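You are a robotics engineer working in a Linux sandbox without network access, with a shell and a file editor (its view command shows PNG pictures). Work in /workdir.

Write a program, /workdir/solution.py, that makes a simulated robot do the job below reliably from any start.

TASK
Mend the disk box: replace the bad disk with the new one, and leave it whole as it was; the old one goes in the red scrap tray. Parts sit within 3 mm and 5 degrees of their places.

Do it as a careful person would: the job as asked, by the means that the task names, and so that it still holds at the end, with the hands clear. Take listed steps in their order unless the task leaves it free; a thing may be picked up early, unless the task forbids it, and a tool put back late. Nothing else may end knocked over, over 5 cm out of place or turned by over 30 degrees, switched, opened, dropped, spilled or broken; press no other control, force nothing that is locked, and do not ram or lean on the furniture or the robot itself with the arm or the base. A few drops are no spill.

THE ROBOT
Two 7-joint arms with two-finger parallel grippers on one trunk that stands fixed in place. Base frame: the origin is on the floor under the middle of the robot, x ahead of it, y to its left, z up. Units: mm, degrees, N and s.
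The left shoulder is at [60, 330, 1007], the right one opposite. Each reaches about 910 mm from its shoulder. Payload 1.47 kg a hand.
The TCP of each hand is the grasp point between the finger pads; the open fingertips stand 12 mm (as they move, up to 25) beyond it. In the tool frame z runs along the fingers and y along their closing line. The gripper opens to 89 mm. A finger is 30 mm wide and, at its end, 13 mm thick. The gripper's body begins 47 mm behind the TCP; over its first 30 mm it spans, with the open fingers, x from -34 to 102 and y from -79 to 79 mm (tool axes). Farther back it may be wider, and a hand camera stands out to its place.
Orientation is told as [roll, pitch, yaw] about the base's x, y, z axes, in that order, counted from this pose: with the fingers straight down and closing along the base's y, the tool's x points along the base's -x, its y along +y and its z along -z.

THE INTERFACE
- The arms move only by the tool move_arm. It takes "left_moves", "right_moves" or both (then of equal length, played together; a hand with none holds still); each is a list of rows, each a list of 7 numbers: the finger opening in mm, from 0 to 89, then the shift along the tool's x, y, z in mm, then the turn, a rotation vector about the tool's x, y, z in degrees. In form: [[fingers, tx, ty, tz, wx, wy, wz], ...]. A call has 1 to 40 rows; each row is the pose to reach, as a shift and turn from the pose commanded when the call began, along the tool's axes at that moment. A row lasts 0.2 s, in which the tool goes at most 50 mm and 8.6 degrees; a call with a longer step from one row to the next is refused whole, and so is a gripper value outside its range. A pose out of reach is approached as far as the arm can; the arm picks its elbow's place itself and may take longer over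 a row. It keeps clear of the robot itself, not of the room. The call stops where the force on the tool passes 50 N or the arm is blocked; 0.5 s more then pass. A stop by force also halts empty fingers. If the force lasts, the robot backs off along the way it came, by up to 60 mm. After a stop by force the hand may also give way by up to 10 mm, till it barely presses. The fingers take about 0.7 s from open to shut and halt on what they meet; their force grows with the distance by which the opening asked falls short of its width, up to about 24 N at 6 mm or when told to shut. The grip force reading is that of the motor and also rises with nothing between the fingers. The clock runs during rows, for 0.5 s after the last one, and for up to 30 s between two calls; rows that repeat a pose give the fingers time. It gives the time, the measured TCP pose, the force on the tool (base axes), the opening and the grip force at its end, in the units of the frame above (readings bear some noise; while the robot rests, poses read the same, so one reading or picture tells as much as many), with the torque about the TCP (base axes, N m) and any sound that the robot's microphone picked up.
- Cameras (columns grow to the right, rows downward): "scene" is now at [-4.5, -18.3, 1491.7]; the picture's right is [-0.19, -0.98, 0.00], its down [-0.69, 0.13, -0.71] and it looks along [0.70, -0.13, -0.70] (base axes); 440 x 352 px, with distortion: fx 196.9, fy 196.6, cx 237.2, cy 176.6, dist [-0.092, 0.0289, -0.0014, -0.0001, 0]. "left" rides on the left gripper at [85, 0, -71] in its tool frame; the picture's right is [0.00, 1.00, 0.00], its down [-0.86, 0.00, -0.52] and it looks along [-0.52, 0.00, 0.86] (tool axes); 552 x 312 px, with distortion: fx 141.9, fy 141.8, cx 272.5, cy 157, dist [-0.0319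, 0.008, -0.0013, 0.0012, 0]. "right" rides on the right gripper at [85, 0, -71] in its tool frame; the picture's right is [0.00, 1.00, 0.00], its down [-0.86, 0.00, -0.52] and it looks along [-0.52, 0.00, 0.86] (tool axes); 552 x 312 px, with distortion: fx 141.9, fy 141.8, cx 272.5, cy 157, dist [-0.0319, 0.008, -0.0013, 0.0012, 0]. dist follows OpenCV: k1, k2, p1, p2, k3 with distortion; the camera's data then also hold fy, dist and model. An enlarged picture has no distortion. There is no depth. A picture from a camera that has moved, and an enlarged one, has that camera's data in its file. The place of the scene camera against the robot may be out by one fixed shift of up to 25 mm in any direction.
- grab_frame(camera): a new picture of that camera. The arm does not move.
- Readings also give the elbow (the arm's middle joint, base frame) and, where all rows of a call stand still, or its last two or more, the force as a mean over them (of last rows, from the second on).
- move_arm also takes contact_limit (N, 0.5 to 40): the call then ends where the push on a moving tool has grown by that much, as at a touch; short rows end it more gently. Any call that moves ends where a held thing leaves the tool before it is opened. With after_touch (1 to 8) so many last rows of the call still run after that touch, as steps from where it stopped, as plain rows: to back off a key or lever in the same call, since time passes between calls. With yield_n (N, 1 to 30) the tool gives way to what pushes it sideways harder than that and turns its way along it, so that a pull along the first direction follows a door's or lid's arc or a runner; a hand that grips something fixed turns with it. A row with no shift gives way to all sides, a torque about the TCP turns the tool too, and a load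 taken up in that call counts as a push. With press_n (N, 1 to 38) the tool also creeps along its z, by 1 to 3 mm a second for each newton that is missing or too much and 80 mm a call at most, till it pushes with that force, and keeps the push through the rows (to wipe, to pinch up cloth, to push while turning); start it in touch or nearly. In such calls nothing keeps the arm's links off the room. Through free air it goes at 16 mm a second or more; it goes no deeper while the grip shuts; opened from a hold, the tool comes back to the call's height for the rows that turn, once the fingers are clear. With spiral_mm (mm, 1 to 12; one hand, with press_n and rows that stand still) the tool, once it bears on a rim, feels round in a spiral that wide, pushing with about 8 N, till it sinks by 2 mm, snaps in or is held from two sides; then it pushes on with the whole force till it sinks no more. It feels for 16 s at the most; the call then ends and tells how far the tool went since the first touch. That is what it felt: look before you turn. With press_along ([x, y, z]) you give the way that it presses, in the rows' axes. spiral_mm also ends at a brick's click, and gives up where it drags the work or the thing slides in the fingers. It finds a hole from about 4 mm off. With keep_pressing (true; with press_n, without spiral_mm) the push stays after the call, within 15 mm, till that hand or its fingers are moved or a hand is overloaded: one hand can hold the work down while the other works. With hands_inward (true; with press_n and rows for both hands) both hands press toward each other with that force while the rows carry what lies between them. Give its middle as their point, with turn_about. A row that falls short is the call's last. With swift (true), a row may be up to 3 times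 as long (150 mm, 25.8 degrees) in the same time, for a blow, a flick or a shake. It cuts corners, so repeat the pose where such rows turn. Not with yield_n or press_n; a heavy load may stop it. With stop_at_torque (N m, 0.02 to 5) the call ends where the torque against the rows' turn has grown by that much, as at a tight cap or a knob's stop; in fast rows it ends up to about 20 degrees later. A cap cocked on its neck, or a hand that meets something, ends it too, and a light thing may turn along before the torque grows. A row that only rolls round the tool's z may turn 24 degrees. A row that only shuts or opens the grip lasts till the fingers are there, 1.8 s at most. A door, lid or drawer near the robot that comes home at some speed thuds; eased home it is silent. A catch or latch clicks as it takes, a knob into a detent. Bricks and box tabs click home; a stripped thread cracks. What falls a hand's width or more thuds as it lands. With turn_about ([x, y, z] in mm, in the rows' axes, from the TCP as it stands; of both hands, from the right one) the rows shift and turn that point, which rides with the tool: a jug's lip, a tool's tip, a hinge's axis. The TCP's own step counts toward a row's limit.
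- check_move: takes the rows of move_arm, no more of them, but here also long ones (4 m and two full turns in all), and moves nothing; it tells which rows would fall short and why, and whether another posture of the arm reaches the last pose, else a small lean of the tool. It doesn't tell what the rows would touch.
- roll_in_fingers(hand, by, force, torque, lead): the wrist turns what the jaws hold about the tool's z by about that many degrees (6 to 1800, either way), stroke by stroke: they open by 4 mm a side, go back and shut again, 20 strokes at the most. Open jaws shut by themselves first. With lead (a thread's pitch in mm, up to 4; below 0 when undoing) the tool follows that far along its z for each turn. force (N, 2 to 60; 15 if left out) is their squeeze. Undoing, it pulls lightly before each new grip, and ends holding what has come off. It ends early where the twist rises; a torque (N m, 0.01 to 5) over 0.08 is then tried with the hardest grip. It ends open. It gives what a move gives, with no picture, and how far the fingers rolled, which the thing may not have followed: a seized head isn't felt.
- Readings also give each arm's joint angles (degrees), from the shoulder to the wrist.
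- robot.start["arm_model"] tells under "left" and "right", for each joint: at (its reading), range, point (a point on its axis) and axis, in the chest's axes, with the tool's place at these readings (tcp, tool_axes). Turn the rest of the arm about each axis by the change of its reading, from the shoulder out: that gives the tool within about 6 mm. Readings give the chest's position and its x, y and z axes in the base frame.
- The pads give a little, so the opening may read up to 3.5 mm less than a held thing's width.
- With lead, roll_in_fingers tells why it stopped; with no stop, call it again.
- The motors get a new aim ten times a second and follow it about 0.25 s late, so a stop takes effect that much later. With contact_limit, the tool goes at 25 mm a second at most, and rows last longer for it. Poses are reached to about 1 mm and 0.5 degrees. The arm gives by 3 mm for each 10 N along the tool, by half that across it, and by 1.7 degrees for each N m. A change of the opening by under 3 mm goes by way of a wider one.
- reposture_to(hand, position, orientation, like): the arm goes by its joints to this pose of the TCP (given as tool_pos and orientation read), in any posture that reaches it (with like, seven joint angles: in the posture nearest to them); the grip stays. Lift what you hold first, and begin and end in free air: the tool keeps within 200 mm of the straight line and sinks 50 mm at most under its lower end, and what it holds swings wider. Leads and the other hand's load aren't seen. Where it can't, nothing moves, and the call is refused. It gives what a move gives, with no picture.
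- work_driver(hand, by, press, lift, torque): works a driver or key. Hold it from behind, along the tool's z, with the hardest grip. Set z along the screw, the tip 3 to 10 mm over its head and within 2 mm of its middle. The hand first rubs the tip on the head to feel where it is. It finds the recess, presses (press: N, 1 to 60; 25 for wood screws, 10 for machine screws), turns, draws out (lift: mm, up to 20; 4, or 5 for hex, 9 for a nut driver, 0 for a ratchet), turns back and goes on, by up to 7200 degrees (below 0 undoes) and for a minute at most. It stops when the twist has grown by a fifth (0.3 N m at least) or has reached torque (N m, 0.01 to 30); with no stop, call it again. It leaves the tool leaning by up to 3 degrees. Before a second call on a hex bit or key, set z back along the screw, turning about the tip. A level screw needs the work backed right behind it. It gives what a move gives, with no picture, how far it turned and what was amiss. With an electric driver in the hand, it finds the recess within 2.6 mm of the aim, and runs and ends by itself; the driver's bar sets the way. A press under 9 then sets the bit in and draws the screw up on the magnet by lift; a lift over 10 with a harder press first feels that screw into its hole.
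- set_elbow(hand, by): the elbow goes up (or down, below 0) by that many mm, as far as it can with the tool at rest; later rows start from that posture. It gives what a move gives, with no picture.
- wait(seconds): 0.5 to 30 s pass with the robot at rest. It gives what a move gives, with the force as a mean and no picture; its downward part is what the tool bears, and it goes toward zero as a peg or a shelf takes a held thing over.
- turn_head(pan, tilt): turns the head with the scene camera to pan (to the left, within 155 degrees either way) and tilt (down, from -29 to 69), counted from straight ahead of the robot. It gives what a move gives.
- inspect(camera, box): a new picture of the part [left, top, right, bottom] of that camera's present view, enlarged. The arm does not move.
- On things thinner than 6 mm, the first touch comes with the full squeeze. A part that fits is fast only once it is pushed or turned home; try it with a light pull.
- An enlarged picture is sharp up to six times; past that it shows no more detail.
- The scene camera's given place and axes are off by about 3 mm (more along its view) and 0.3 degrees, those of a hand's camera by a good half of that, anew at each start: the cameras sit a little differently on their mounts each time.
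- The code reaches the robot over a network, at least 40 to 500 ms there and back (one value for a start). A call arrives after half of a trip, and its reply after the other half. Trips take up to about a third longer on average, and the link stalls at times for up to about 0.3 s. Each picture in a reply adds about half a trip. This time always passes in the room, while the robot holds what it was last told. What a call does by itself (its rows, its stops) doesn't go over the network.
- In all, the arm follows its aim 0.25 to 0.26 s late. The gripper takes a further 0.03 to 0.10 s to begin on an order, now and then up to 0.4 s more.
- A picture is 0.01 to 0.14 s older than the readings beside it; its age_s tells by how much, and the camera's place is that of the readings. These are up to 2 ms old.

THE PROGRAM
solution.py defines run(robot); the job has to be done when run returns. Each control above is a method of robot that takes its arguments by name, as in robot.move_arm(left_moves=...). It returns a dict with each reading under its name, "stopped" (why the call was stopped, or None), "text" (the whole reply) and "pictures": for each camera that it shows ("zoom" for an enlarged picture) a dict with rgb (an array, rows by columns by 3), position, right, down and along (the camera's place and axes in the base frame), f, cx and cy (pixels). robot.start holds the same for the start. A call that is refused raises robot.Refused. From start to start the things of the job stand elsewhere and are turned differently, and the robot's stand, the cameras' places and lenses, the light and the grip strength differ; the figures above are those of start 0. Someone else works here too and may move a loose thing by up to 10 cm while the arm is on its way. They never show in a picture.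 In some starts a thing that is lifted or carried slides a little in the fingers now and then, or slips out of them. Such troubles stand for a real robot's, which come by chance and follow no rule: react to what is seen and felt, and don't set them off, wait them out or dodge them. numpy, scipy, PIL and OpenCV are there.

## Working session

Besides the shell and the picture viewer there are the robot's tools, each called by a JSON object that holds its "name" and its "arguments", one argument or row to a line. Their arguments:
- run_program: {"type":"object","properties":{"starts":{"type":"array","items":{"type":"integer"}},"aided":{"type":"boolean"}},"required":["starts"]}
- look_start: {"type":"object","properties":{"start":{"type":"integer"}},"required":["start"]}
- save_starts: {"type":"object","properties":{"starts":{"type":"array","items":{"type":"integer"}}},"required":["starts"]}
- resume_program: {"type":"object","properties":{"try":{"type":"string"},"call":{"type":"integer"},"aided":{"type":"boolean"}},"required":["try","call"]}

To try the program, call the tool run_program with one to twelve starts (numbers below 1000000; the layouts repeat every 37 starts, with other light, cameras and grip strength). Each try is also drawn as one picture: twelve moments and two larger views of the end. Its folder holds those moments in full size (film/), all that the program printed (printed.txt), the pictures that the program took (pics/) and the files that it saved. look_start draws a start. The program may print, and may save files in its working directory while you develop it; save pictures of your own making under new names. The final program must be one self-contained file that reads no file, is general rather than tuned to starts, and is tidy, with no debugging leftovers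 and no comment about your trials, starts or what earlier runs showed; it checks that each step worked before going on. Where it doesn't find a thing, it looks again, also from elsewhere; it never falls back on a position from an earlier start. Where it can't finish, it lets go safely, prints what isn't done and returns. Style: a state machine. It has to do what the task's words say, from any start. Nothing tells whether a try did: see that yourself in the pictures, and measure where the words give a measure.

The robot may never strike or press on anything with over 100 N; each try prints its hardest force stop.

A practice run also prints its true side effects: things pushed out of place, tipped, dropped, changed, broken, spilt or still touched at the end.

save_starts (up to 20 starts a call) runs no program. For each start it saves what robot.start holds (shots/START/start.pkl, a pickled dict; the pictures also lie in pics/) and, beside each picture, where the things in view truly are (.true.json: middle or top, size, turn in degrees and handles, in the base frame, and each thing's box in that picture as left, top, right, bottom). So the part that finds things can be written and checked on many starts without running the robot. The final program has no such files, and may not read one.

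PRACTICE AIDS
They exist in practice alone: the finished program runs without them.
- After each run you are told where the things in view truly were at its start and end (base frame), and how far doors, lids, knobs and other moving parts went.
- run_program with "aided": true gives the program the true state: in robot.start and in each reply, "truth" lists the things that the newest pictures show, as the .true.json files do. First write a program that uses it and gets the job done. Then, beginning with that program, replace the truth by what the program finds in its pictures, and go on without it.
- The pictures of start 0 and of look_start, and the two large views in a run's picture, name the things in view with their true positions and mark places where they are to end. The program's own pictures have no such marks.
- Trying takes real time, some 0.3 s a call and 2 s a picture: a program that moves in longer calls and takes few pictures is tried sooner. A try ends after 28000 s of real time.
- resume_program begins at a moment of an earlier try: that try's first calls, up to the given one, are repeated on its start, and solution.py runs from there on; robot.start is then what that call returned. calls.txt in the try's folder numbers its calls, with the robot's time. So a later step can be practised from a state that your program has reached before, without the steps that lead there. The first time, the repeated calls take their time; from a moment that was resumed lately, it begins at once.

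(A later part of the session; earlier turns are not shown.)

```bash
cd /workdir/dev; cat p3_models.py p4_arm.py p9_dev.py build.py sum.py
```

```text
# ---------------------------------------------------------------- the parts

# The box's frame lies on the bench under its middle, with x from its front to its back. The frames of lid,
# bar and disks lie in the middle of their top faces, with the box's axes when they are in their seats.
LID_HEIGHT, BAR_HEIGHT, DISK_HEIGHT = 59.0, 47.6, 147.0
LID_SEAT, BAR_SEAT, DISK_SEAT, DISK_IN_HOLDER = 177.6, 172.8, 159.4, 152.0
DECK, TRAY_FLOOR, TRAY_HEIGHT = 125.2, 4.0, 40.0
SLOTS = (24.0, -24.0)


def disk(name, colour, body=None):
    labels = [Block((x, 0, 0), (30.2, 16.1, 0), colour) for x in (-31, 31)]
    return Shape(name, [Block((0, 0, -DISK_HEIGHT / 2), (102, 20, DISK_HEIGHT), body)] + labels,
                 colour, [label.middle for label in labels])


def hand(width):
    """The fingers and the gripper's body in the tool's frame."""
    blocks = [Block((0, 0, -97), (72, 170, 100))]
    for side in (-1, 1):
        blocks += [Block((0, side * (width / 2 + 7), -10), (34, 17, 74)),
                   Block((0, side * (width / 2 + 25), -35), (40, 40, 46))]
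    return Shape('hand', blocks)


LID = Shape('lid', [Block((0, 0, 8.8), (17.4, 59.2, 15.6), 'dark', 2.75),
                    Block((0, 0, -LID_HEIGHT / 2), (127.4, 116.1, LID_HEIGHT)),
                    Block((0, 0, 0), (127.4, 116.1, 0), 'pale')], 'dark', [(0, 0, 10)])
BAR = Shape('clamp bar', [Block((0, 0, -5.65), (21.8, 103.9, 11.3), 'orange', 1.9)]
            + [Block((0, y, 19 - BAR_HEIGHT), (11, 11, 38), 'orange') for y in (-46.7, 46.7)], 'orange', [(0, 0, -6)], 35)
GOOD_DISK, BAD_DISK, NEW_DISK = disk('good disk', 'white'), disk('bad disk', 'red'), disk('new disk', 'green')
BODY = Shape('box', [Block((0, 0, 59.5), (127, 116, 119)), Block((-65.15, 0, 64.55), (0, 99.2, 94.1), 'dark')])
CLOSED_BOX = Shape('box', BODY.blocks + LID.placed(z=LID_SEAT), 'dark', [(0, 0, LID_SEAT + 10)])
TRAY = Shape('scrap tray', [Block((0, 0, TRAY_HEIGHT / 2), (177, 127, TRAY_HEIGHT), 'tray')], 'tray', [(0, 0, 20)], 70)


# ---------------------------------------------------------------- arm and camera

class Trouble(Exception):
    """A step did not work."""


class Dropped(Trouble):
    """The held part has left the fingers."""


SHOULDER = np.array([60.0, -330.0, 1007.0])
EASY_JOINTS = [5, 0, 10, 90, -5, 70, -165]


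def overreach(tool):
    """By how much a tool pose lies beyond the right arm's reach."""
    axis = tool[:3, 2]
    back = SHOULDER - (tool[:3, 3] - 247 * axis)
    return np.linalg.norm(back - 76 * unit(back - (back @ axis) * axis)) - 649


def within_reach(tool):
    """The tool pose, drawn level toward the shoulder until it is reached with ease."""
    while overreach(tool) > -6:
        tool = shift(*2 * unit((SHOULDER - tool[:3, 3]) * (1, 1, 0))) @ tool
    return tool


def pose_of(reading, side):
    pose = shift(*reading[f'{side}_tool_pos'])
    pose[:3, :3] = Rotation.from_euler('xyz', reading[f'{side}_orientation'], degrees=True).as_matrix()
    return pose @ DOWN


class Arm:
    """The right arm. aim is the commanded tool pose, from which the rows of a move are counted."""

    def __init__(self, robot):
        self.robot, self.reading = robot, robot.start
        self.aim, self.opening = self.pose, 89.0
        self.heard = ''

    @property
    def pose(self):
        return pose_of(self.reading, 'right')

    @property
    def width(self):
        return self.reading['right_width']

    @property
    def force(self):
        return np.array(self.reading['right_wrist_force'])

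    def follow(self, poses, trust=0.6, **options):
        """Runs through the poses, a row each; tells whether it got to the end without a stop.

        trust is the weight of the last pose, against the measured one, in the new aim.
        """
        for first in range(0, len(poses), 40):
            batch, back = poses[first:first + 40], inverse(self.aim)
            rows = [[self.opening, *to_six(back @ pose).round(3).tolist()] for pose in batch]
            self.reading = self.robot.move_arm(right_moves=rows, **options)
            self.heard += ''.join(line for line in self.reading['text'].splitlines() if line.startswith('heard'))
            stop = self.reading['stopped']
            short = stop or 'out of reach' in self.reading['text']
            self.aim = self.pose if short else blend(self.pose, batch[-1], trust)
            if stop and 'left the tool' in stop:
                raise Dropped('it slipped out of the fingers')
            if stop:
                return False
        return True

    def glide(self, path, speed=160.0):
        """Goes to a pose, or along a path of poses over 0 to 1, starting and ending softly."""
        if not callable(path):
            path = partial(blend, self.aim, path)
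        marks = [path(part) for part in np.linspace(0, 1, 13)]
        distance, angle = 12 * np.max([gap(a, b) for a, b in zip(marks, marks[1:])], axis=0)
        count = int(np.ceil(max(distance / speed, angle / 38) * np.pi / 2 / 0.2)) + 2
        offset = inverse(marks[0]) @ self.aim
        parts = (1 - np.cos(np.pi * np.arange(1, count + 1) / count)) / 2
        if not self.follow([path(part) @ blend(offset, np.eye(4), min(1, 4 * part)) for part in parts]):
            raise Trouble('the arm was stopped on its way')
        if gap(marks[-1], self.pose)[0] > 12:
            raise Trouble('the arm fell short of its aim')

    def feel(self, target, limit, step=4.0):
        """Creeps toward a pose; tells whether it met a push of limit (N) on the way."""
        distance, angle = gap(self.aim, target)
        count = int(max(distance / step, angle / 3)) + 1
        poses = [blend(self.aim, target, (row + 1) / count) for row in range(count)]
        return not self.follow(poses, contact_limit=limit)

    def settle(self, target):
        """Trims what is left of the way to a pose that the tool is about at."""
        for _ in range(2):
            distance, angle = gap(target, self.pose)
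            if distance < 1.0 and angle < 0.6:
                break
            self.follow([self.aim @ from_six(0.7 * to_six(inverse(self.pose) @ target))] * 2)

    def fingers(self, opening):
        self.opening = float(opening)
        self.follow([self.aim] * 3)

    def reposture(self, target):
        orientation = Rotation.from_matrix((target @ DOWN)[:3, :3]).as_euler('xyz', degrees=True)
        self.reading = self.robot.reposture_to(hand='right', position=target[:3, 3].tolist(),
                                               orientation=orientation.tolist(), like=EASY_JOINTS)
        self.aim = self.pose

    def cramped(self):
        joints = self.reading['right_joint angles']
        return abs(joints[0]) > 60 or abs(joints[2]) > 60 or abs(joints[4]) > 80


class Camera:
    """The right hand's camera."""

    def __init__(self, robot, arm):
        self.robot, self.arm = robot, arm
        self.mount, self.white = np.eye(4), np.ones(3)
        self.finder = View(robot.start['pictures']['right'])
        self.offset = inverse(arm.pose) @ self.finder.given

    def wide(self):
        return View(self.robot.grab_frame(camera='right')['pictures']['right'], self.mount, self.white)

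    def zoom(self, points, margin=14):
        """An enlarged view of the points."""
        self.finder.given = self.arm.pose @ self.offset
        pixels = self.finder.project(points)
        low = np.clip(pixels.min(axis=0) - margin, 0, self.finder.size - 60)
        high = np.clip(pixels.max(axis=0) + margin, low + 60, self.finder.size)
        reply = self.robot.inspect(camera='right', box=[int(value) for value in (*low, *high)])
        return View(reply['pictures']['zoom'], self.mount, self.white)




# ---- development logging
import pickle, time
np.set_printoptions(suppress=True, precision=1, linewidth=400)
_log = []
_kept = []
_state = {'n': 0, 'truth': None, 'box': None}


def _fmt(a):
    if isinstance(a, (float, np.floating)): return '%.2f' % a
    if isinstance(a, (list, tuple)): return '(' + ', '.join(_fmt(x) for x in a) + ')'
    return str(a)


def note(*a):
    with open('log.txt', 'a') as f: f.write('    ' + ' '.join(_fmt(x) for x in a) + '\n')


def keep(name, kind, view, pose, job):
    _kept.append(dict(n=_state['n'], name=name, kind=kind, pose=pose, tool=job.arm.pose, width=job.arm.width, mount=view.mount,
                      white=job.camera.white, box=job.box, truth=_state['truth']))
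    pickle.dump(_kept, open('kept.pkl', 'wb'))


class spy:
    def __init__(s, robot):
        s._r = robot; s.start = robot.start; s.Refused = robot.Refused; s._seen = {}

    def __getattr__(s, name):
        f = getattr(s._r, name)
        def call(**kw):
            try:
                r = f(**kw)
            except s.Refused as e:
                note('REFUSED', name, e); raise
            _state['n'] += 1
            line = '%3d t%.0f %s' % (_state['n'], r.get('time_s', 0), name)
            if name in ('move_arm', 'reposture_to', 'wait', 'set_elbow'):
                extra = [l for l in r['text'].split('\n') if l and not l.startswith(('left_', 'right_', 'chest', 'head', 'time_s', 'right joints', 'left joints'))]
                line += ' n%d %s %s %s F%s w%.1f j%s %s' % (len(kw.get('right_moves', [])), 'cl%g' % kw['contact_limit'] if 'contact_limit' in kw else '', r['right_tool_pos'], r['right_orientation'], r['right_wrist_force'], r['right_width'], [int(j) for j in r['right_joint angles']], ' | '.join(e[:110] for e in extra))
            else:
                line += ' '.join(l for l in r['text'].split('\n') if l.startswith('heard'))
            if r.get('truth'):
                _state['truth'] = r['truth']
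                for t in r['truth']:
                    if 'centre' in t and 'foot_top_z' in t and 'plug' not in t['name']:
                        v = (t['centre'], t['yaw'], t['tilt'])
                        if s._seen.get(t['name']) != v:
                            line += '\n        TRUE %s %s yaw %s tilt %s' % (t['name'], *v)
                        s._seen[t['name']] = v
            with open('log.txt', 'a') as fh: fh.write(line + '\n')
            return r
        return call
import sys,glob
src=''.join(open(f).read() for f in sorted(glob.glob('/workdir/dev/p[1-8]_*.py')))
if len(sys.argv)>1 and sys.argv[1]=='final':
    src=''.join(l for l in src.splitlines(True) if not l.rstrip().endswith('# dev'))
else:
    src+=open('/workdir/dev/p9_dev.py').read()
    if len(sys.argv)>1: src+=open(sys.argv[1]).read()
open('/workdir/solution.py','w').write(src)
compile(src,'solution.py','exec')
print(len(src.splitlines()),'lines')
import sys,glob,re
for d in sorted(glob.glob('/workdir/runs/%s_start*'%sys.argv[1]),key=lambda d:int(d.split('start')[1])):
    L=open(d+'/log.txt').read().splitlines()
    last={}; ev=[]; state=''
    for i,l in enumerate(L):
        m=re.match(r'\s+TRUE (.*?) \[(.*)\] yaw (\S+) tilt (\S+)',l)
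        if m: last[m[1]]=([float(x) for x in m[2].split(',')],float(m[3]),float(m[4]))
        if '== state' in l: state=l.split()[-1]
        if 'left the tool' in l:
            ev.append('SLIP %s call %s tcp %s -> %s'%(state,l.split()[0],re.search(r'\[.*?\]',l)[0],' ; '.join(x.strip()[5:] for x in L[i+1:i+4] if 'TRUE' in x and 'leaflet' not in x)))
        if 'hardest' in l and 'stopped' in l: ev.append('FORCE '+l[:20]+l[l.index('stops'):][:45])
        if 'pushed' in l and 'snap' not in l: ev.append('NOSNAP '+l.strip())
        if 'no touch' in l: ev.append('no touch')
    b=last['disk box'][0]
    rel=lambda n:[round(last[n][0][k]-(b[k] if k<2 else 0)) for k in range(3)]+[last[n][1],last[n][2]] if n in last else None
    print(d.split('/')[-1],'box',b[:2],'lid',rel('disk box lid'),'new',rel('new disk'),'bad',rel('bad disk'),'tray',rel('red scrap tray')[:2], '|', open(d+'/printed.txt').read().strip().splitlines()[-1][:40])
    for e in ev: print('      ',e)
```

```bash
cd /workdir/dev; cat p5_job.py
```

```text
# ---------------------------------------------------------------- the job

class Part:
    """A part to be handled. grasp is the tool's pose in its frame, and hold its pose in the tool's frame."""

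    def __init__(self, shape, height, grasp, width, opening):
        self.shape, self.name, self.height = shape, shape.name, height
        self.grasp, self.width, self.opening = grasp, width, opening
        self.pose = self.seat = self.hold = None

    def seated(self, distance=3.0, angle=4.0):
        return self.pose is not None and near(self.pose, self.seat, distance, angle)


LOOKOUTS = [tool_pose((540, -240, 1150), 0, 15), tool_pose((480, -420, 1150), -20, 15),
            tool_pose((520, -60, 1150), -30, 15)]
TRAVEL_HEIGHT = 235.0
TRIES = 4


def lid_way(lift):
    """The lid's pose over its seat. It leans toward the robot as it rises, which keeps it within reach."""
    lean = 6 * np.clip((lift - 12) / 45, 0, 1)
    return shift(z=lift - LID_HEIGHT) @ turn(Y, -lean) @ shift(z=LID_HEIGHT)


class Job:
    """The state machine: each state is a method that does a step, checks it and names the next state."""

    def __init__(self, robot):
        self.robot = robot
        self.arm = Arm(robot)
        self.camera = Camera(robot, self.arm)
        self.box = self.tray = self.held = None
        self.lid = Part(LID, LID_HEIGHT, tool_pose((0, 0, 26), -90), 18, 50)
        self.bar = Part(BAR, BAR_HEIGHT, tool_pose((0, 0, 13), -90), 22, 45)
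        self.bad = Part(BAD_DISK, DISK_HEIGHT, tool_pose((-3, 0, 2), 0, 10), 20, 38)
        self.new = Part(NEW_DISK, DISK_HEIGHT, tool_pose((-6, 0, 3), 0, 20), 20, 38)

    def run(self):
        state, failures = 'clear_view', Counter()
        while state != 'done':
            note('== state', state)  # dev
            try:
                state = getattr(self, state)()
            except (Trouble, self.robot.Refused) as trouble:
                print(f'{state}: {trouble}')
                failures[state] += 1
                self.let_go()
                if failures[state] >= TRIES:
                    print('Not done:', state)
                    return
        print('The disk box is mended.')

    # ------------------------------------------------------------ states

    def clear_view(self):
        """Parks the left hand beside the work."""
        reading = self.robot.start
        start = pose_of(reading, 'left')
        way = to_six(inverse(start) @ tool_pose((380, 380, 1130), -20))
        count = int(max(np.linalg.norm(way[:3]) / 35, np.linalg.norm(way[3:]) / 6)) + 1
        self.robot.move_arm(left_moves=[[89.0, *(way * (row + 1) / count).tolist()] for row in range(count)])
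        return 'find_box'

    def find_box(self):
        for lookout in LOOKOUTS:
            view = self.overview(lookout)
            found = search(CLOSED_BOX, view, [shift(z=750)], range(-40, 41, 10),
                           lambda point: 350 < point[0] < 950 and -750 < point[1] < 300, rises=range(-90, 91, 15))
            for guess, _ in found:
                pose, quality = fit(CLOSED_BOX, guess, [view], (10, 10, 20, 0, 0, 5), 8)
                if quality > 0.5:
                    self.box = pose
                    return 'measure_box'
        raise Trouble('the disk box was not found')

    def measure_box(self):
        """Measures the box and the camera's mount together, from three sides, and takes the lid for white."""
        pose, views = self.box, []
        for station in (tool_pose((-110, 0, 290), 0, 25), tool_pose((-20, 0, 280), -10), tool_pose((-10, 0, 250), -90)):
            self.arm.glide(within_reach(self.box @ station))
            views.append(self.camera.zoom(apply(pose, CLOSED_BOX.corners())))
            if len(views) == 1:
                pose = fit(CLOSED_BOX, narrow(CLOSED_BOX, pose, views[0], 8, 3).pose, views, (10, 10, 20, 0, 0, 5), 4).pose
        for reach in (4, 2):
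            pose, quality = fit(CLOSED_BOX, pose, views, (5, 5, 5, 0, 0, 2), reach, mount_freedom=(2, 2, 2, 0.2, 0.2, 0.2))
        note('box', to_six(pose), quality, 'mount', to_six(views[0].mount))  # dev
        if quality < 0.6:
            raise Trouble('the disk box could not be measured')
        plate = views[1].project(apply(pose, [(x, y, LID_SEAT) for x in (-45, -30) for y in range(-40, 41, 5)]))
        white = np.median(View.sample(views[1].rgb, plate[None])[0], axis=0) * self.camera.white
        self.box, self.camera.mount, self.camera.white = pose, views[0].mount, white / white.mean()
        self.lid.pose = self.lid.seat = pose @ shift(z=LID_SEAT)
        self.bar.pose = self.bar.seat = pose @ shift(z=BAR_SEAT)
        return 'take_off_lid'

    def take_off_lid(self):
        lid = self.lid
        place = self.free_place(lid, (-110, -150), (78, 72))
        self.pick(lid)
        start = lid.pose
        self.pull(lid, 14)
        self.arm.glide(lambda part: start @ lid_way(14 + 50 * part) @ inverse(lid.hold), 40)
        self.carry(lid, self.over(place, LID_SEAT + 64 - LID_HEIGHT))
        self.set_down(lid, place)
        return 'find_bad_disk'

    def find_bad_disk(self):
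        """Reads the labels: the bad disk's are red."""
        for station in (tool_pose((-10, 0, 235), -90), tool_pose((-10, 0, 235), 0, 10)):
            self.travel(self.box @ station)
            view = self.camera.zoom(apply(self.bar.seat, grid(55, 55)))
            seats = [self.box @ shift(0, slot, DISK_SEAT) for slot in SLOTS]
            labels = np.concatenate([key + grid(6, 2) for key in BAD_DISK.keys])
            red = [np.mean(view.read('red', apply(seat, labels)) > 0.4) for seat in seats]
            note('red', red)  # dev
            if max(red) > 0.3 and min(red) < 0.1:
                self.bad.pose = self.bad.seat = self.new.seat = seats[np.argmax(red)]
                return 'take_off_bar'
        raise Trouble('the bad disk could not be told from the good one')

    def take_off_bar(self):
        bar = self.bar
        place = self.free_place(bar, (-150, 0), (30, 65))
        self.pick(bar)
        self.pull(bar, 18)
        self.carry(bar, self.over(place, BAR_SEAT + 18 - BAR_HEIGHT))
        self.set_down(bar, place)
        return 'scrap_bad_disk'

    def scrap_bad_disk(self):
        """Draws the bad disk, stands its foot in the tray, leans it over and lets it slide off the fingers."""
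        bad = self.bad
        self.find_tray(self.overview())
        self.pick(bad)
        self.pull(bad, 25)
        self.carry(bad, self.over(bad.pose, 172 + DISK_HEIGHT - DISK_SEAT), 70)
        self.feel_hold(bad)
        foot = shift(z=DISK_HEIGHT) @ inverse(bad.hold)
        start = self.arm.aim @ inverse(foot)

        def leaning(x, z, lean):
            return self.tray @ shift(x, 0, z) @ turn(Z, -90) @ turn(X, lean) @ foot

        end = leaning(55, 172, 0) @ inverse(foot)
        self.arm.glide(lambda part: blend(start, end, part) @ turn(X, 50 * part) @ foot, 120)
        self.find_tray(self.camera.wide())
        self.arm.glide(leaning(72, 60, 55))
        self.arm.glide(leaning(74, TRAY_FLOOR + 16, 55), 60)
        if not self.arm.feel(leaning(74, TRAY_FLOOR, 55), 2.5, 1.5):
            note('no touch in tray')  # dev
        self.held = None
        for opening in (35, 55, 72, 89):
            self.arm.fingers(opening)
        axis = (self.arm.aim @ bad.hold)[:3, 2]
        self.arm.glide(shift(*30 * axis) @ self.arm.aim, 40)
        self.arm.glide(shift(z=140) @ self.arm.aim)
        view = self.overview()
        self.camera.zoom(apply(self.tray, TRAY.corners()))  # dev
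        return 'fit_new_disk'

    def fit_new_disk(self):
        new = self.new
        self.pick(new)
        self.pull(new, 10)
        self.carry(new, self.over(new.pose, 52), 70)
        self.feel_hold(new)
        height = 140 if (inverse(self.box) @ new.seat)[1, 3] < 0 else 172
        self.carry(new, self.box @ shift(25, -85, height + DISK_HEIGHT), 70)
        self.carry(new, self.over(new.seat, height + DISK_HEIGHT - DISK_SEAT), 100)
        self.insert(new, lambda lift: shift(z=lift), 124)
        return 'fit_bar'

    def fit_bar(self):
        bar = self.bar
        self.pick(bar)
        self.pull(bar, 10)
        self.carry(bar, self.over(bar.pose, BAR_SEAT + 18 - BAR_HEIGHT))
        self.feel_hold(bar)
        self.carry(bar, self.over(bar.seat, 18), 100)
        self.insert(bar, lambda lift: shift(z=lift), 16)
        return 'fit_lid'

    def fit_lid(self):
        lid = self.lid
        self.pick(lid)
        self.pull(lid, 10)
        self.carry(lid, self.over(lid.pose, LID_SEAT + 64 - LID_HEIGHT))
        self.feel_hold(lid)
        self.carry(lid, lid.seat @ lid_way(64), 100)
        self.insert(lid, lid_way, 64)
        return 'finish'

    def finish(self):
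        self.overview()
        return 'done'

    # ------------------------------------------------------------ looking

    def overview(self, lookout=LOOKOUTS[0]):
        """A wide view from high up, where the arm also gets back into an easy posture."""
        if self.box is not None:
            self.travel(lookout)
        if self.box is None or self.arm.cramped():
            self.arm.reposture(lookout)
        return self.camera.wide()

    def screens(self):
        return [(hand(self.arm.width), self.arm.pose), (BODY, self.box)]

    def near_box(self, point):
        return np.linalg.norm((point - self.box[:3, 3])[:2]) < 380

    def find_tray(self, view):
        screens = self.screens() + ([(self.held.shape, self.arm.pose @ self.held.hold)] if self.held else [])
        if self.tray is not None:
            pose, quality = fit(TRAY, self.tray, [view], (10, 10, 0, 0, 0, 5), 8, screens)
            note('tray again', to_six(inverse(self.box) @ pose), quality)  # dev
            if quality > 0.35:
                self.tray = pose
                return
        found = search(TRAY, view, [self.box], range(-90, 90, 15), self.near_box)
        pose, quality = max([fit(TRAY, guess, [view], (10, 10, 0, 0, 0, 5), 8, screens) for guess, _ in found[:1]],
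                            key=lambda f: f.quality, default=Fit(None, 0))
        note('tray', to_six(inverse(self.box) @ pose), quality)  # dev
        if quality < 0.3:
            raise Trouble('the scrap tray was not found')
        self.tray = shift(*pose[:3, 3]) @ turn(Z, wrap(heading(pose), 180))

    def free_place(self, part, preferred, room):
        """The part's pose on the mat, as near to the preferred place as there is room (half sizes) for it."""
        view, steps = self.overview(), np.arange(-300, 301, 5.0)
        points = np.stack(np.meshgrid(steps, steps, [0.0], indexing='ij'), -1)[:, :, 0]
        pixels = view.project(apply(self.box, points))
        mat = (view.sample(view.channel('mat'), pixels) > 0.035) & view.shows(pixels)
        mat &= np.any(abs(points[..., :2]) > (75, 70), axis=-1)
        share = cv2.blur(mat.astype(np.float32), (2 * (room[1] // 5) + 1, 2 * (room[0] // 5) + 1))
        places = points[share > 0.985]
        if not len(places):
            raise Trouble(f'there is no room on the mat for the {part.name}')
        x, y, _ = places[np.argmin(np.linalg.norm(places[:, :2] - preferred, axis=1))]
        note('place', part.name, x, y)  # dev
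        return self.box @ shift(x, y, part.height)

    def guesses(self, part):
        """Where to look for a part: where it was last, then where it shows from each lookout."""
        if part.pose is not None:
            yield part.pose
        height = DISK_IN_HOLDER if part is self.new else part.height
        for lookout in LOOKOUTS:
            view = self.overview(lookout)
            found = search(part.shape, view, [self.box @ shift(z=height)], range(-90, 90, 15), self.near_box)
            note('search', part.name, [(to_six(inverse(self.box) @ p), q) for p, q in found])  # dev
            if found and found[0].quality > 0.25:
                yield found[0].pose

    def measure(self, part, guess):
        """The pose of a part that the hand hovers over, or None."""
        view = self.camera.zoom(apply(guess, part.shape.marks()), 22)
        screens = self.screens()[:1]
        pose = narrow(part.shape, guess, view, 9, 6, screens).pose
        free, quality = fit(part.shape, pose, [view], (5, 5, 3, 2, 2, 4), 3, screens)
        flat = shift(*free[:2, 3], guess[2, 3]) @ turn(Z, heading(free))
        flat, flat_quality = fit(part.shape, flat, [view], (5, 5, 0, 0, 0, 4), 3, screens)
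        note('measure', part.name, to_six(inverse(self.box) @ free), quality, to_six(inverse(self.box) @ flat), flat_quality)  # dev
        keep(part.name, 'measure', view, flat, self)  # dev
        if flat_quality > 0.5 and flat_quality > quality - 0.12:
            return flat
        return free if quality > 0.5 else None

    def find(self, part):
        """Brings the open hand over the part and measures where it is."""
        for guess in self.guesses(part):
            for _ in range(3):
                self.travel(shift(z=45) @ guess @ part.grasp, part.opening)
                pose = self.measure(part, guess)
                if pose is None:
                    break
                if near(pose, guess, 8, 6):
                    part.pose = pose
                    return
                guess = pose
        part.pose = None
        raise Trouble(f'the {part.name} was not found')

    def feel_hold(self, part):
        """Measures how the held part lies in the fingers, between which it can only slide and pivot."""
        tool = self.arm.pose
        view = self.camera.zoom(apply(tool @ part.hold, part.shape.marks()), 22)
        screens = self.screens()[:1]
        same, slid = (fit(part.shape, tool @ part.hold @ shift(z=-drop), [view], freedom, reach, screens, frame=tool)
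                      for drop, freedom, reach in ((0, (1, 0.3, 1, 0.3, 0.7, 0.3), 1.5), (4, (4, 0.3, 4, 0.3, 4, 0.3), 5)))
        pose, quality = slid if slid.quality > same.quality + 0.03 else same
        note('hold', part.name, to_six(inverse(tool) @ pose @ part.grasp), quality, same.quality, slid.quality)  # dev
        keep(part.name, 'hold', view, pose, self)  # dev
        if quality > 0.45:
            part.hold = inverse(tool) @ pose

    # ------------------------------------------------------------ handling

    @staticmethod
    def over(pose, lift):
        return shift(z=lift) @ pose

    def travel(self, target, opening=None):
        """Brings the empty hand to a pose, or as near as it reaches, over whatever stands on the bench."""
        arm, height = self.arm, self.box[2, 3] + TRAVEL_HEIGHT
        far = np.linalg.norm((target - arm.aim)[:2, 3]) > 30 or gap(arm.aim, target)[1] > 15
        if far and arm.aim[2, 3] < height - 8:
            arm.glide(within_reach(shift(z=height - arm.aim[2, 3]) @ arm.aim))
        arm.opening = float(opening or arm.opening)
        if far and target[2, 3] < height - 8:
            arm.glide(within_reach(shift(z=height - target[2, 3]) @ target), 220)
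        arm.glide(within_reach(target), 220)

    def carry(self, part, pose, speed=130.0):
        self.arm.glide(pose @ inverse(part.hold), speed)

    def pick(self, part):
        arm = self.arm
        for _ in range(3):
            self.find(part)
            if part.seat is not None and part.seated(2.5, 2.5):
                part.pose = part.seat
            grasp = part.pose @ part.grasp
            arm.glide(shift(z=38) @ grasp)
            arm.feel(grasp, 5)
            if gap(arm.pose, grasp)[0] < 3.5:
                seen = self.measure(part, part.pose)
                if seen is not None and near(seen, part.pose, 4, 4):
                    break
            arm.glide(shift(z=45) @ grasp, 80)
        else:
            raise Trouble(f'the fingers could not be brought round the {part.name}')
        arm.settle(grasp)
        arm.fingers(0)
        if abs(arm.width - part.width) > 3:
            raise Trouble(f'the fingers did not close on the {part.name}')
        self.held, part.hold = part, inverse(arm.pose) @ part.pose
        part.hold[1, 3] = 0.0
        self.feel_hold(part)  # dev

    def pull(self, part, lift):
        """Draws a part out of its catch along its own upright."""
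        if self.arm.feel(part.pose @ shift(z=lift) @ inverse(part.hold), 25, 3):
            raise Trouble(f'the {part.name} does not come free')

    def release(self, part):
        arm = self.arm
        part.pose = arm.pose @ part.hold
        arm.fingers(part.opening)
        self.held = None
        arm.glide(within_reach(shift(z=45) @ arm.aim), 80)

    def set_down(self, part, place):
        self.feel_hold(part)
        self.carry(part, self.over(place, 10))
        if not self.arm.feel(self.over(place, -5) @ inverse(part.hold), 2.5, 1.2):
            raise Trouble(f'the {part.name} did not touch the bench')
        self.release(part)
        part.pose = shift(*part.pose[:2, 3], place[2, 3]) @ turn(Z, heading(part.pose))
        self.find(part)

    def insert(self, part, way, depth):
        """Lowers the part along its way into the seat, pushes it home and checks that it sits."""
        arm = self.arm

        def tool(lift):
            return part.seat @ way(lift) @ inverse(part.hold)

        arm.glide(tool(depth), 80)
        self.feel_hold(part)
        arm.glide(tool(depth))
        arm.settle(tool(depth))
        arm.heard = ''
        if not arm.follow([tool(lift) for lift in np.arange(depth - 3, 11, -3)] + [tool(11)], contact_limit=5):
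            raise Trouble(f'the {part.name} is blocked on its way in')
        self.feel_hold(part)
        arm.settle(tool(11))
        arm.feel(tool(-3), 8, 1.2)
        for _ in range(14):
            push = arm.force[2]
            if push > 26 or (push > 8 and 'snap' in arm.heard):
                break
            arm.follow([shift(z=-1.2) @ arm.aim] * 2, trust=1.0)
        note('pushed', part.name, to_six(inverse(part.seat) @ arm.pose @ part.hold), arm.heard)  # dev
        self.release(part)
        part.pose = part.seat
        self.find(part)
        if not part.seated():
            raise Trouble(f'the {part.name} does not sit in its place')

    def let_go(self):
        self.held = None
        self.arm.fingers(50)
        self.arm.glide(within_reach(shift(z=50) @ self.arm.aim))


def run(robot):
    robot = spy(robot)  # dev
    Job(robot).run()
```

```bash
cd /workdir; python3 dev/sum.py 015; grep -n "== state fit_new_disk" runs/015_start77/log.txt; awk '/== state fit_new_disk/{f=1} f' runs/015_start77/log.txt | cut -c1-260 | head -90
```

```text
015_start74 box [680.0, -205.0] lid [-111, -125, 778, -90.0, 0.0] new [-3, 1, 938, -90.0, 0.0] bad [-17, 185, 754, 4.0, 90.0] tray [-15, 183] | <run_path>.Trouble: the arm fell short o
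       SLIP fit_new_disk call 101 tcp [669.7, -205.3, 996.8] -> new disk [675.0, -204.0, 825.0] yaw -90.0 tilt 0
015_start75 box [725.0, -230.0] lid [0, 0, 897, -90.0, 0.0] new [0, -24, 826, -90.0, 0.0] bad [-10, 159, 754, 7.0, 90.0] tray [-10, 158] | The disk box is mended.
015_start76 box [675.0, -230.0] lid [0, 0, 897, -90.0, 0.0] new [0, -24, 826, -90.0, 0.0] bad [-12, 158, 754, 8.0, 90.0] tray [-9, 158] | The disk box is mended.
015_start77 box [680.0, -210.0] lid [-111, -119, 778, -90.0, 0.0] new [-3, 3, 939, -90.0, 0.0] bad [-17, 189, 754, 6.0, 90.0] tray [-15, 188] | <run_path>.Trouble: the arm fell short o
015_start78 box [675.0, -180.0] lid [0, 0, 897, -90.0, 0.0] new [0, -24, 826, -90.0, 0.0] bad [-15, 159, 754, 6.0, 90.0] tray [-10, 158] | The disk box is mended.
015_start79 box [675.0, -230.0] lid [0, 0, 897, -90.0, 0.0] new [0, -24, 826, -90.0, 0.0] bad [-10, 159, 754, 6.0, 90.0] tray [-10, 158] | The disk box is mended.
015_start80 box [675.0, -180.0] lid [0, 0, 897, -90.0, 0.0] new [0, -24, 826, -90.0, 0.0] bad [-14, 159, 754, 6.0, 90.0] tray [-10, 158] | The disk box is mended.
015_start81 box [681.0, -211.0] lid [-116, -117, 778, -90.0, 0.0] new [-5, 4, 938, -90.0, 0.0] bad [-19, 191, 754, 4.0, 90.0] tray [-16, 189] | <run_path>.Trouble: the arm fell short o
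       FORCE 131 t235 move_arm n7stops so far: 1, the hardest at 50 N | stoppe
015_start82 box [675.0, -180.0] lid [0, 0, 897, -90.0, 0.0] new [0, -24, 826, -90.0, 0.0] bad [-12, 160, 754, 5.0, 90.0] tray [-10, 158] | The disk box is mended.
       SLIP fit_new_disk call 91 tcp [721.3, -315.5, 946.0] -> new disk [725.0, -315.0, 818.0] yaw -90.0 tilt 0
       NOSNAP pushed new disk [ 0.6  0.1 -0.8 -0.1 -0.8 -0.1]
       SLIP fit_lid call 169 tcp [570.8, -329.5, 983.4] -> disk box lid [570.0, -332.0, 778.0] yaw -90.0 tilt 0
015_start83 box [679.0, -263.0] lid [-110, -116, 778, -90.0, 0.0] new [-3, 4, 938, -90.0, 0.0] bad [-17, 193, 754, 3.0, 90.0] tray [-14, 191] | <run_path>.Trouble: the arm fell short o
       SLIP scrap_bad_disk call 62 tcp [672.1, -254.6, 1007.5] -> bad disk [675.0, -254.0, 825.0] yaw -90.0 tilt 0
       SLIP fit_new_disk call 110 tcp [670.7, -254.1, 930.0] -> new disk [674.0, -255.0, 825.0] yaw -91.0 tilt 0
015_start84 box [675.0, -280.0] lid [0, 0, 897, -90.0, 0.0] new [0, -24, 826, -90.0, 0.0] bad [-10, 159, 754, 6.0, 90.0] tray [-10, 158] | The disk box is mended.
015_start85 box [675.0, -230.0] lid [0, 0, 897, -90.0, 0.0] new [0, -24, 826, -90.0, 0.0] bad [-10, 160, 754, 7.0, 90.0] tray [-10, 158] | The disk box is mended.
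135:    == state fit_new_disk
174:    == state fit_new_disk
227:    == state fit_new_disk
    == state fit_new_disk
 78 t148 move_arm n3  [539.7, -239.5, 1150.4] [0.1, -14.9, -0.3] F[-0.3, 0.6, 0.0] w88.7 j[55, -11, -38, 100, -11, 74, -160] 
 79 t0 grab_frame
    search new disk (([  47.8 -137.9  152.     0.     0.     0. ], 0.33), ([  49.2 -135.2  152.     0.     0.     0. ], 0.32), ([-53.8 174.4 152.    0.    0.   30. ], 0.20))
 80 t152 move_arm n12  [714.9, -318.6, 973.6] [-0.1, -19.8, -0.2] F[-0.4, -0.1, -0.4] w37.6 j[-4, 22, 6, 93, -4, 44, -176] 
 81 t154 move_arm n4  [716.0, -318.5, 938.4] [-0.1, -19.8, -0.1] F[-0.1, -0.4, -0.4] w37.6 j[-4, 24, 6, 96, -5, 39, -175] 
 82 t0 inspect
    measure new disk [  50.5 -134.5  153.3    0.     0.5    0. ] 0.94 [  51.9 -134.5  152.     0.     0.    -0.1] 0.94
 83 t155 move_arm n3  [719.6, -314.9, 932.0] [-0.2, -20.2, -0.2] F[0.4, 0.0, -0.1] w37.6 j[-4, 25, 6, 96, -5, 38, -174] 
 84 t158 move_arm n10 cl5 [719.6, -317.0, 893.9] [-0.2, -20.3, -0.1] F[-0.3, -0.8, -0.7] w37.6 j[-6, 27, 8, 99, -8, 33, -173] 
 85 t0 inspect
    measure new disk [  51.2 -134.6  152.8    0.1    0.1   -0. ] 0.94 [  53.  -134.6  152.     0.     0.    -0.1] 0.94
 86 t159 move_arm n2  [721.1, -315.9, 894.1] [-0.1, -19.8, -0.7] F[0.4, -0.9, 0.2] w37.6 j[-6, 28, 8, 98, -8, 34, -172] 
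 87 t160 move_arm n2  [719.9, -315.7, 893.8] [0.2, -19.9, -0.4] F[0.1, 0.6, -0.2] w37.6 j[-6, 28, 9, 98, -7, 33, -173] 
 88 t162 move_arm n3  [719.7, -315.9, 893.5] [0.2, -19.9, -0.3] F[-0.1, -0.5, 0.0] w20.3 j[-6, 28, 9, 98, -7, 33, -173] 
        TRUE new disk [725.0, -316.0, 819.0] yaw -90.0 tilt 0
 89 t0 inspect
    hold new disk [-0.  -0.1 -0.9  0.2  0.   0.1] 0.94 0.94 0.94
 90 t164 move_arm n4 cl25 [719.3, -314.6, 902.1] [0.0, -19.8, -0.3] F[-1.2, -0.1, -4.5] w20.3 j[-6, 27, 9, 98, -8, 35, -173] 
        TRUE new disk [724.0, -315.0, 827.0] yaw -90.0 tilt 0
 91 t166 move_arm n7  [720.0, -315.2, 946.9] [0.2, -19.9, -0.4] F[0.0, -0.7, -4.2] w20.3 j[-7, 24, 10, 95, -6, 41, -174] 
        TRUE new disk [725.0, -315.0, 872.0] yaw -90.0 tilt 0
 92 t0 inspect
    hold new disk [ 0.3 -0.4 -1.3  0.2 -0.   0.1] 0.94 0.94 0.94
 93 t170 move_arm n14  [693.7, -265.5, 1028.2] [0.2, -19.9, -0.3] F[0.0, 0.0, -3.9] w20.3 j[-4, 16, 12, 92, -7, 51, -169] 
        TRUE new disk [699.0, -265.0, 953.0] yaw -90.0 tilt 0
 94 t172 move_arm n8  [669.3, -204.2, 1028.4] [0.2, -19.9, -0.3] F[0.4, -1.0, -3.8] w20.3 j[0, 14, 13, 96, -10, 51, -161] 
        TRUE new disk [674.0, -204.0, 953.0] yaw -90.0 tilt 0
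 95 t173 move_arm n3  [668.9, -204.0, 1024.6] [0.2, -19.9, -0.4] F[0.3, -0.9, -4.1] w20.3 j[0, 14, 13, 96, -10, 50, -161] 
        TRUE new disk [674.0, -204.0, 950.0] yaw -90.0 tilt 0
 96 t0 inspect
    hold new disk [ 0.5 -0.1 -1.3  0.2  0.1  0.1] 0.94 0.94 0.94
 97 t174 move_arm n3  [669.3, -204.1, 1024.4] [0.1, -20.3, -0.3] F[-1.0, 0.7, -4.0] w20.3 j[0, 13, 13, 97, -10, 49, -160] 
        TRUE new disk [675.0, -204.0, 949.0] yaw -90.0 tilt 1
 98 t177 move_arm n38 cl5 [670.4, -204.8, 1008.6] [0.1, -20.1, -0.3] F[-1.1, -1.1, -3.9] w20.3 j[0, 14, 13, 98, -10, 47, -160] stopped in row 8 (right hand): the force on the tool changed by as much as was asked; the commanded pose now l
        TRUE new disk [676.0, -205.0, 934.0] yaw -90.0 tilt 0
 99 t178 move_arm n3  [671.5, -205.0, 1009.8] [0.1, -20.1, -0.3] F[0.1, -0.3, -0.2] w49.4 j[0, 14, 13, 98, -10, 48, -160] 
        TRUE new disk [675.0, -204.0, 825.0] yaw -90.0 tilt 0
100 t180 move_arm n5  [671.6, -204.7, 1058.9] [0.6, -20.2, 0.0] F[0.2, -0.2, -0.5] w49.4 j[0, 13, 14, 91, -9, 55, -162] 
    == state fit_new_disk
101 t182 move_arm n8  [717.8, -315.9, 974.4] [0.1, -20.0, -0.4] F[-0.4, 0.5, 0.1] w37.4 j[-8, 22, 11, 93, -7, 44, -174] 
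102 t183 move_arm n4  [719.1, -314.6, 939.1] [0.1, -20.0, -0.4] F[0.1, 0.0, 0.1] w37.4 j[-8, 24, 11, 95, -8, 39, -173] 
103 t0 inspect
    measure new disk [  44.5 -143.6  152.     0.     0.     5.9] 0.00 [  44.5 -143.6  152.     0.     0.     5.9] 0.00
104 t185 move_arm n4  [718.9, -314.2, 975.7] [0.1, -20.0, -0.3] F[0.0, 0.5, -0.4] w37.4 j[-8, 22, 11, 92, -7, 45, -173] 
105 t188 move_arm n12  [538.7, -240.9, 1149.7] [-0.3, -15.3, 0.0] F[-0.8, -0.4, 0.1] w37.4 j[-5, -9, 15, 101, 0, 72, -169] 
106 t0 grab_frame
    search new disk (([  4.6 -24.7 152.    0.    0.    0. ], 0.34), ([  3.9 -23.1 152.    0.    0.    0. ], 0.33), ([-58.5 159.7 152.    0.    0.    2. ], 0.20))
107 t192 move_arm n10  [673.6, -204.6, 972.8] [0.2, -19.9, -0.2] F[0.2, 0.3, -0.1] w37.4 j[-2, 17, 16, 101, -13, 43, -158] 
108 t193 move_arm n4  [672.7, -204.5, 938.9] [0.2, -19.9, -0.2] F[-0.1, -0.5, 0.0] w37.4 j[-1, 19, 16, 104, -15, 38, -157] 
109 t0 inspect
    measure new disk [  1.  -23.8 159.4   0.1   0.2  -0.1] 0.94 [  1.8 -24.6 152.    0.    0.   -0.2] 0.30
110 t195 move_arm n3  [670.0, -204.2, 945.7] [0.2, -20.0, -0.7] F[0.0, 0.3, -0.3] w37.4 j[-1, 18, 16, 104, -14, 39, -156] 
111 t0 inspect
    measure new disk [  0.1 -23.5 160.3   0.    0.5  -0.1] 0.94 [  1.1 -23.5 159.4   0.    0.   -0.1] 0.94
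112 t196 move_arm n3  [667.4, -204.9, 939.8] [-0.3, -19.9, 0.0] F[-0.4, -0.2, 0.2] w37.4 j[-1, 18, 16, 105, -15, 38, -156] 
113 t199 move_arm n10 cl5 [667.9, -205.2, 902.2] [0.1, -19.9, -0.3] F[-0.4, -0.6, -0.8] w37.4 j[-1, 21, 15, 107, -17, 33, -155] 
114 t0 inspect
    measure new disk [  0.7 -23.5 159.7  -0.1   0.2  -0.1] 0.94 [  1.5 -23.5 159.4   0.    0.   -0.1] 0.94
115 t200 move_arm n2  [669.5, -204.2, 901.6] [0.2, -20.0, -0.2] F[-0.6, 0.1, 0.7] w37.4 j[-1, 21, 15, 107, -17, 33, -154] 
116 t201 move_arm n2  [669.1, -205.0, 901.6] [-0.4, -19.9, -0.6] F[-0.2, -0.5, -0.1] w37.4 j[-1, 21, 14, 107, -18, 33, -153] 
117 t203 move_arm n3  [668.0, -204.1, 902.0] [-0.4, -20.0, -0.3] F[-0.4, 1.1, 0.8] w20.2 j[-1, 21, 14, 107, -18, 33, -154] heard: snap
        TRUE new disk [675.0, -204.0, 826.0] yaw -90.0 tilt 0
118 t0 inspect
    hold new disk [-0.9 -0.2  0.5 -0.3  0.2  0.1] 0.94 0.94 0.94
119 t204 move_arm n4 cl25 [667.2, -205.1, 909.2] [-0.4, -20.2, -0.4] F[-2.1, -0.2, -2.0] w20.2 j[-1, 20, 15, 107, -17, 33, -154] heard: pop
        TRUE good disk [675.0, -157.0, 826.0] yaw -90.0 tilt 0
        TRUE new disk [675.0, -205.0, 833.0] yaw -90.0 tilt 0
        TRUE disk box [675.0, -181.0, 806.0] yaw -90.0 tilt 0
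120 t206 move_arm n7  [667.8, -204.5, 954.4] [-0.4, -20.1, -0.3] F[-2.2, 0.0, -2.8] w20.2 j[-2, 17, 16, 104, -15, 40, -156] 
        TRUE new disk [675.0, -205.0, 878.0] yaw -90.0 tilt 0
121 t0 inspect
    hold new disk [-0.7 -0.3  0.8 -0.2  0.3  0.3] 0.94 0.94 0.94
122 t210 move_arm n14  [692.1, -266.6, 1028.2] [-0.3, -20.8, 0.0] F[-0.2, -0.2, -3.9] w20.2 j[-7, 16, 16, 94, -9, 50, -167] 
        TRUE good disk [680.0, -186.0, 826.0] yaw -90.0 tilt 0
        TRUE new disk [696.0, -267.0, 950.0] yaw -90.0 tilt 4
        TRUE disk box [680.0, -210.0, 806.0] yaw -90.0 tilt 0
123 t212 move_arm n8  [666.5, -203.6, 1029.9] [-0.4, -20.3, 0.1] F[-0.2, -1.3, -4.7] w20.2 j[-3, 13, 18, 97, -12, 51, -159] heard: pop
        TRUE good disk [680.0, -185.0, 826.0] yaw -90.0 tilt 0
        TRUE new disk [670.0, -205.0, 951.0] yaw -90.0 tilt 4
124 t214 move_arm n3  [667.0, -204.0, 1025.9] [-0.3, -20.2, 0.1] F[-0.1, -0.9, -5.1] w20.2 j[-3, 13, 18, 97, -12, 50, -159] 
        TRUE new disk [670.0, -205.0, 947.0] yaw -90.0 tilt 4
125 t0 inspect
    hold new disk [-1.7  0.2  2.8 -0.2  4.6  0.5] 0.94 0.41 0.94
126 t215 move_arm n3  [665.7, -204.5, 1026.8] [-0.3, -24.4, 0.2] F[0.5, -0.4, -3.8] w20.2 j[-3, 10, 18, 102, -13, 43, -158] 
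        TRUE good disk [680.0, -186.0, 825.0] yaw -90.0 tilt 0
        TRUE new disk [674.0, -205.0, 948.0] yaw -90.0 tilt 1
127 t217 move_arm n38 cl5 [666.6, -205.4, 1016.9] [-0.4, -24.8, 0.3] F[0.5, 0.1, -2.8] w20.2 j[-3, 11, 17, 104, -14, 41, -158] stopped in row 6 (right hand): the force on the tool changed by as much as was asked; the commanded pose now l
        TRUE new disk [676.0, -206.0, 939.0] yaw -90.0 tilt 1
128 t219 move_arm n3  [666.5, -204.3, 1016.8] [-0.5, -24.8, 0.3] F[-0.1, -0.2, -1.8] w49.5 j[-3, 11, 17, 104, -14, 41, -158] 
```

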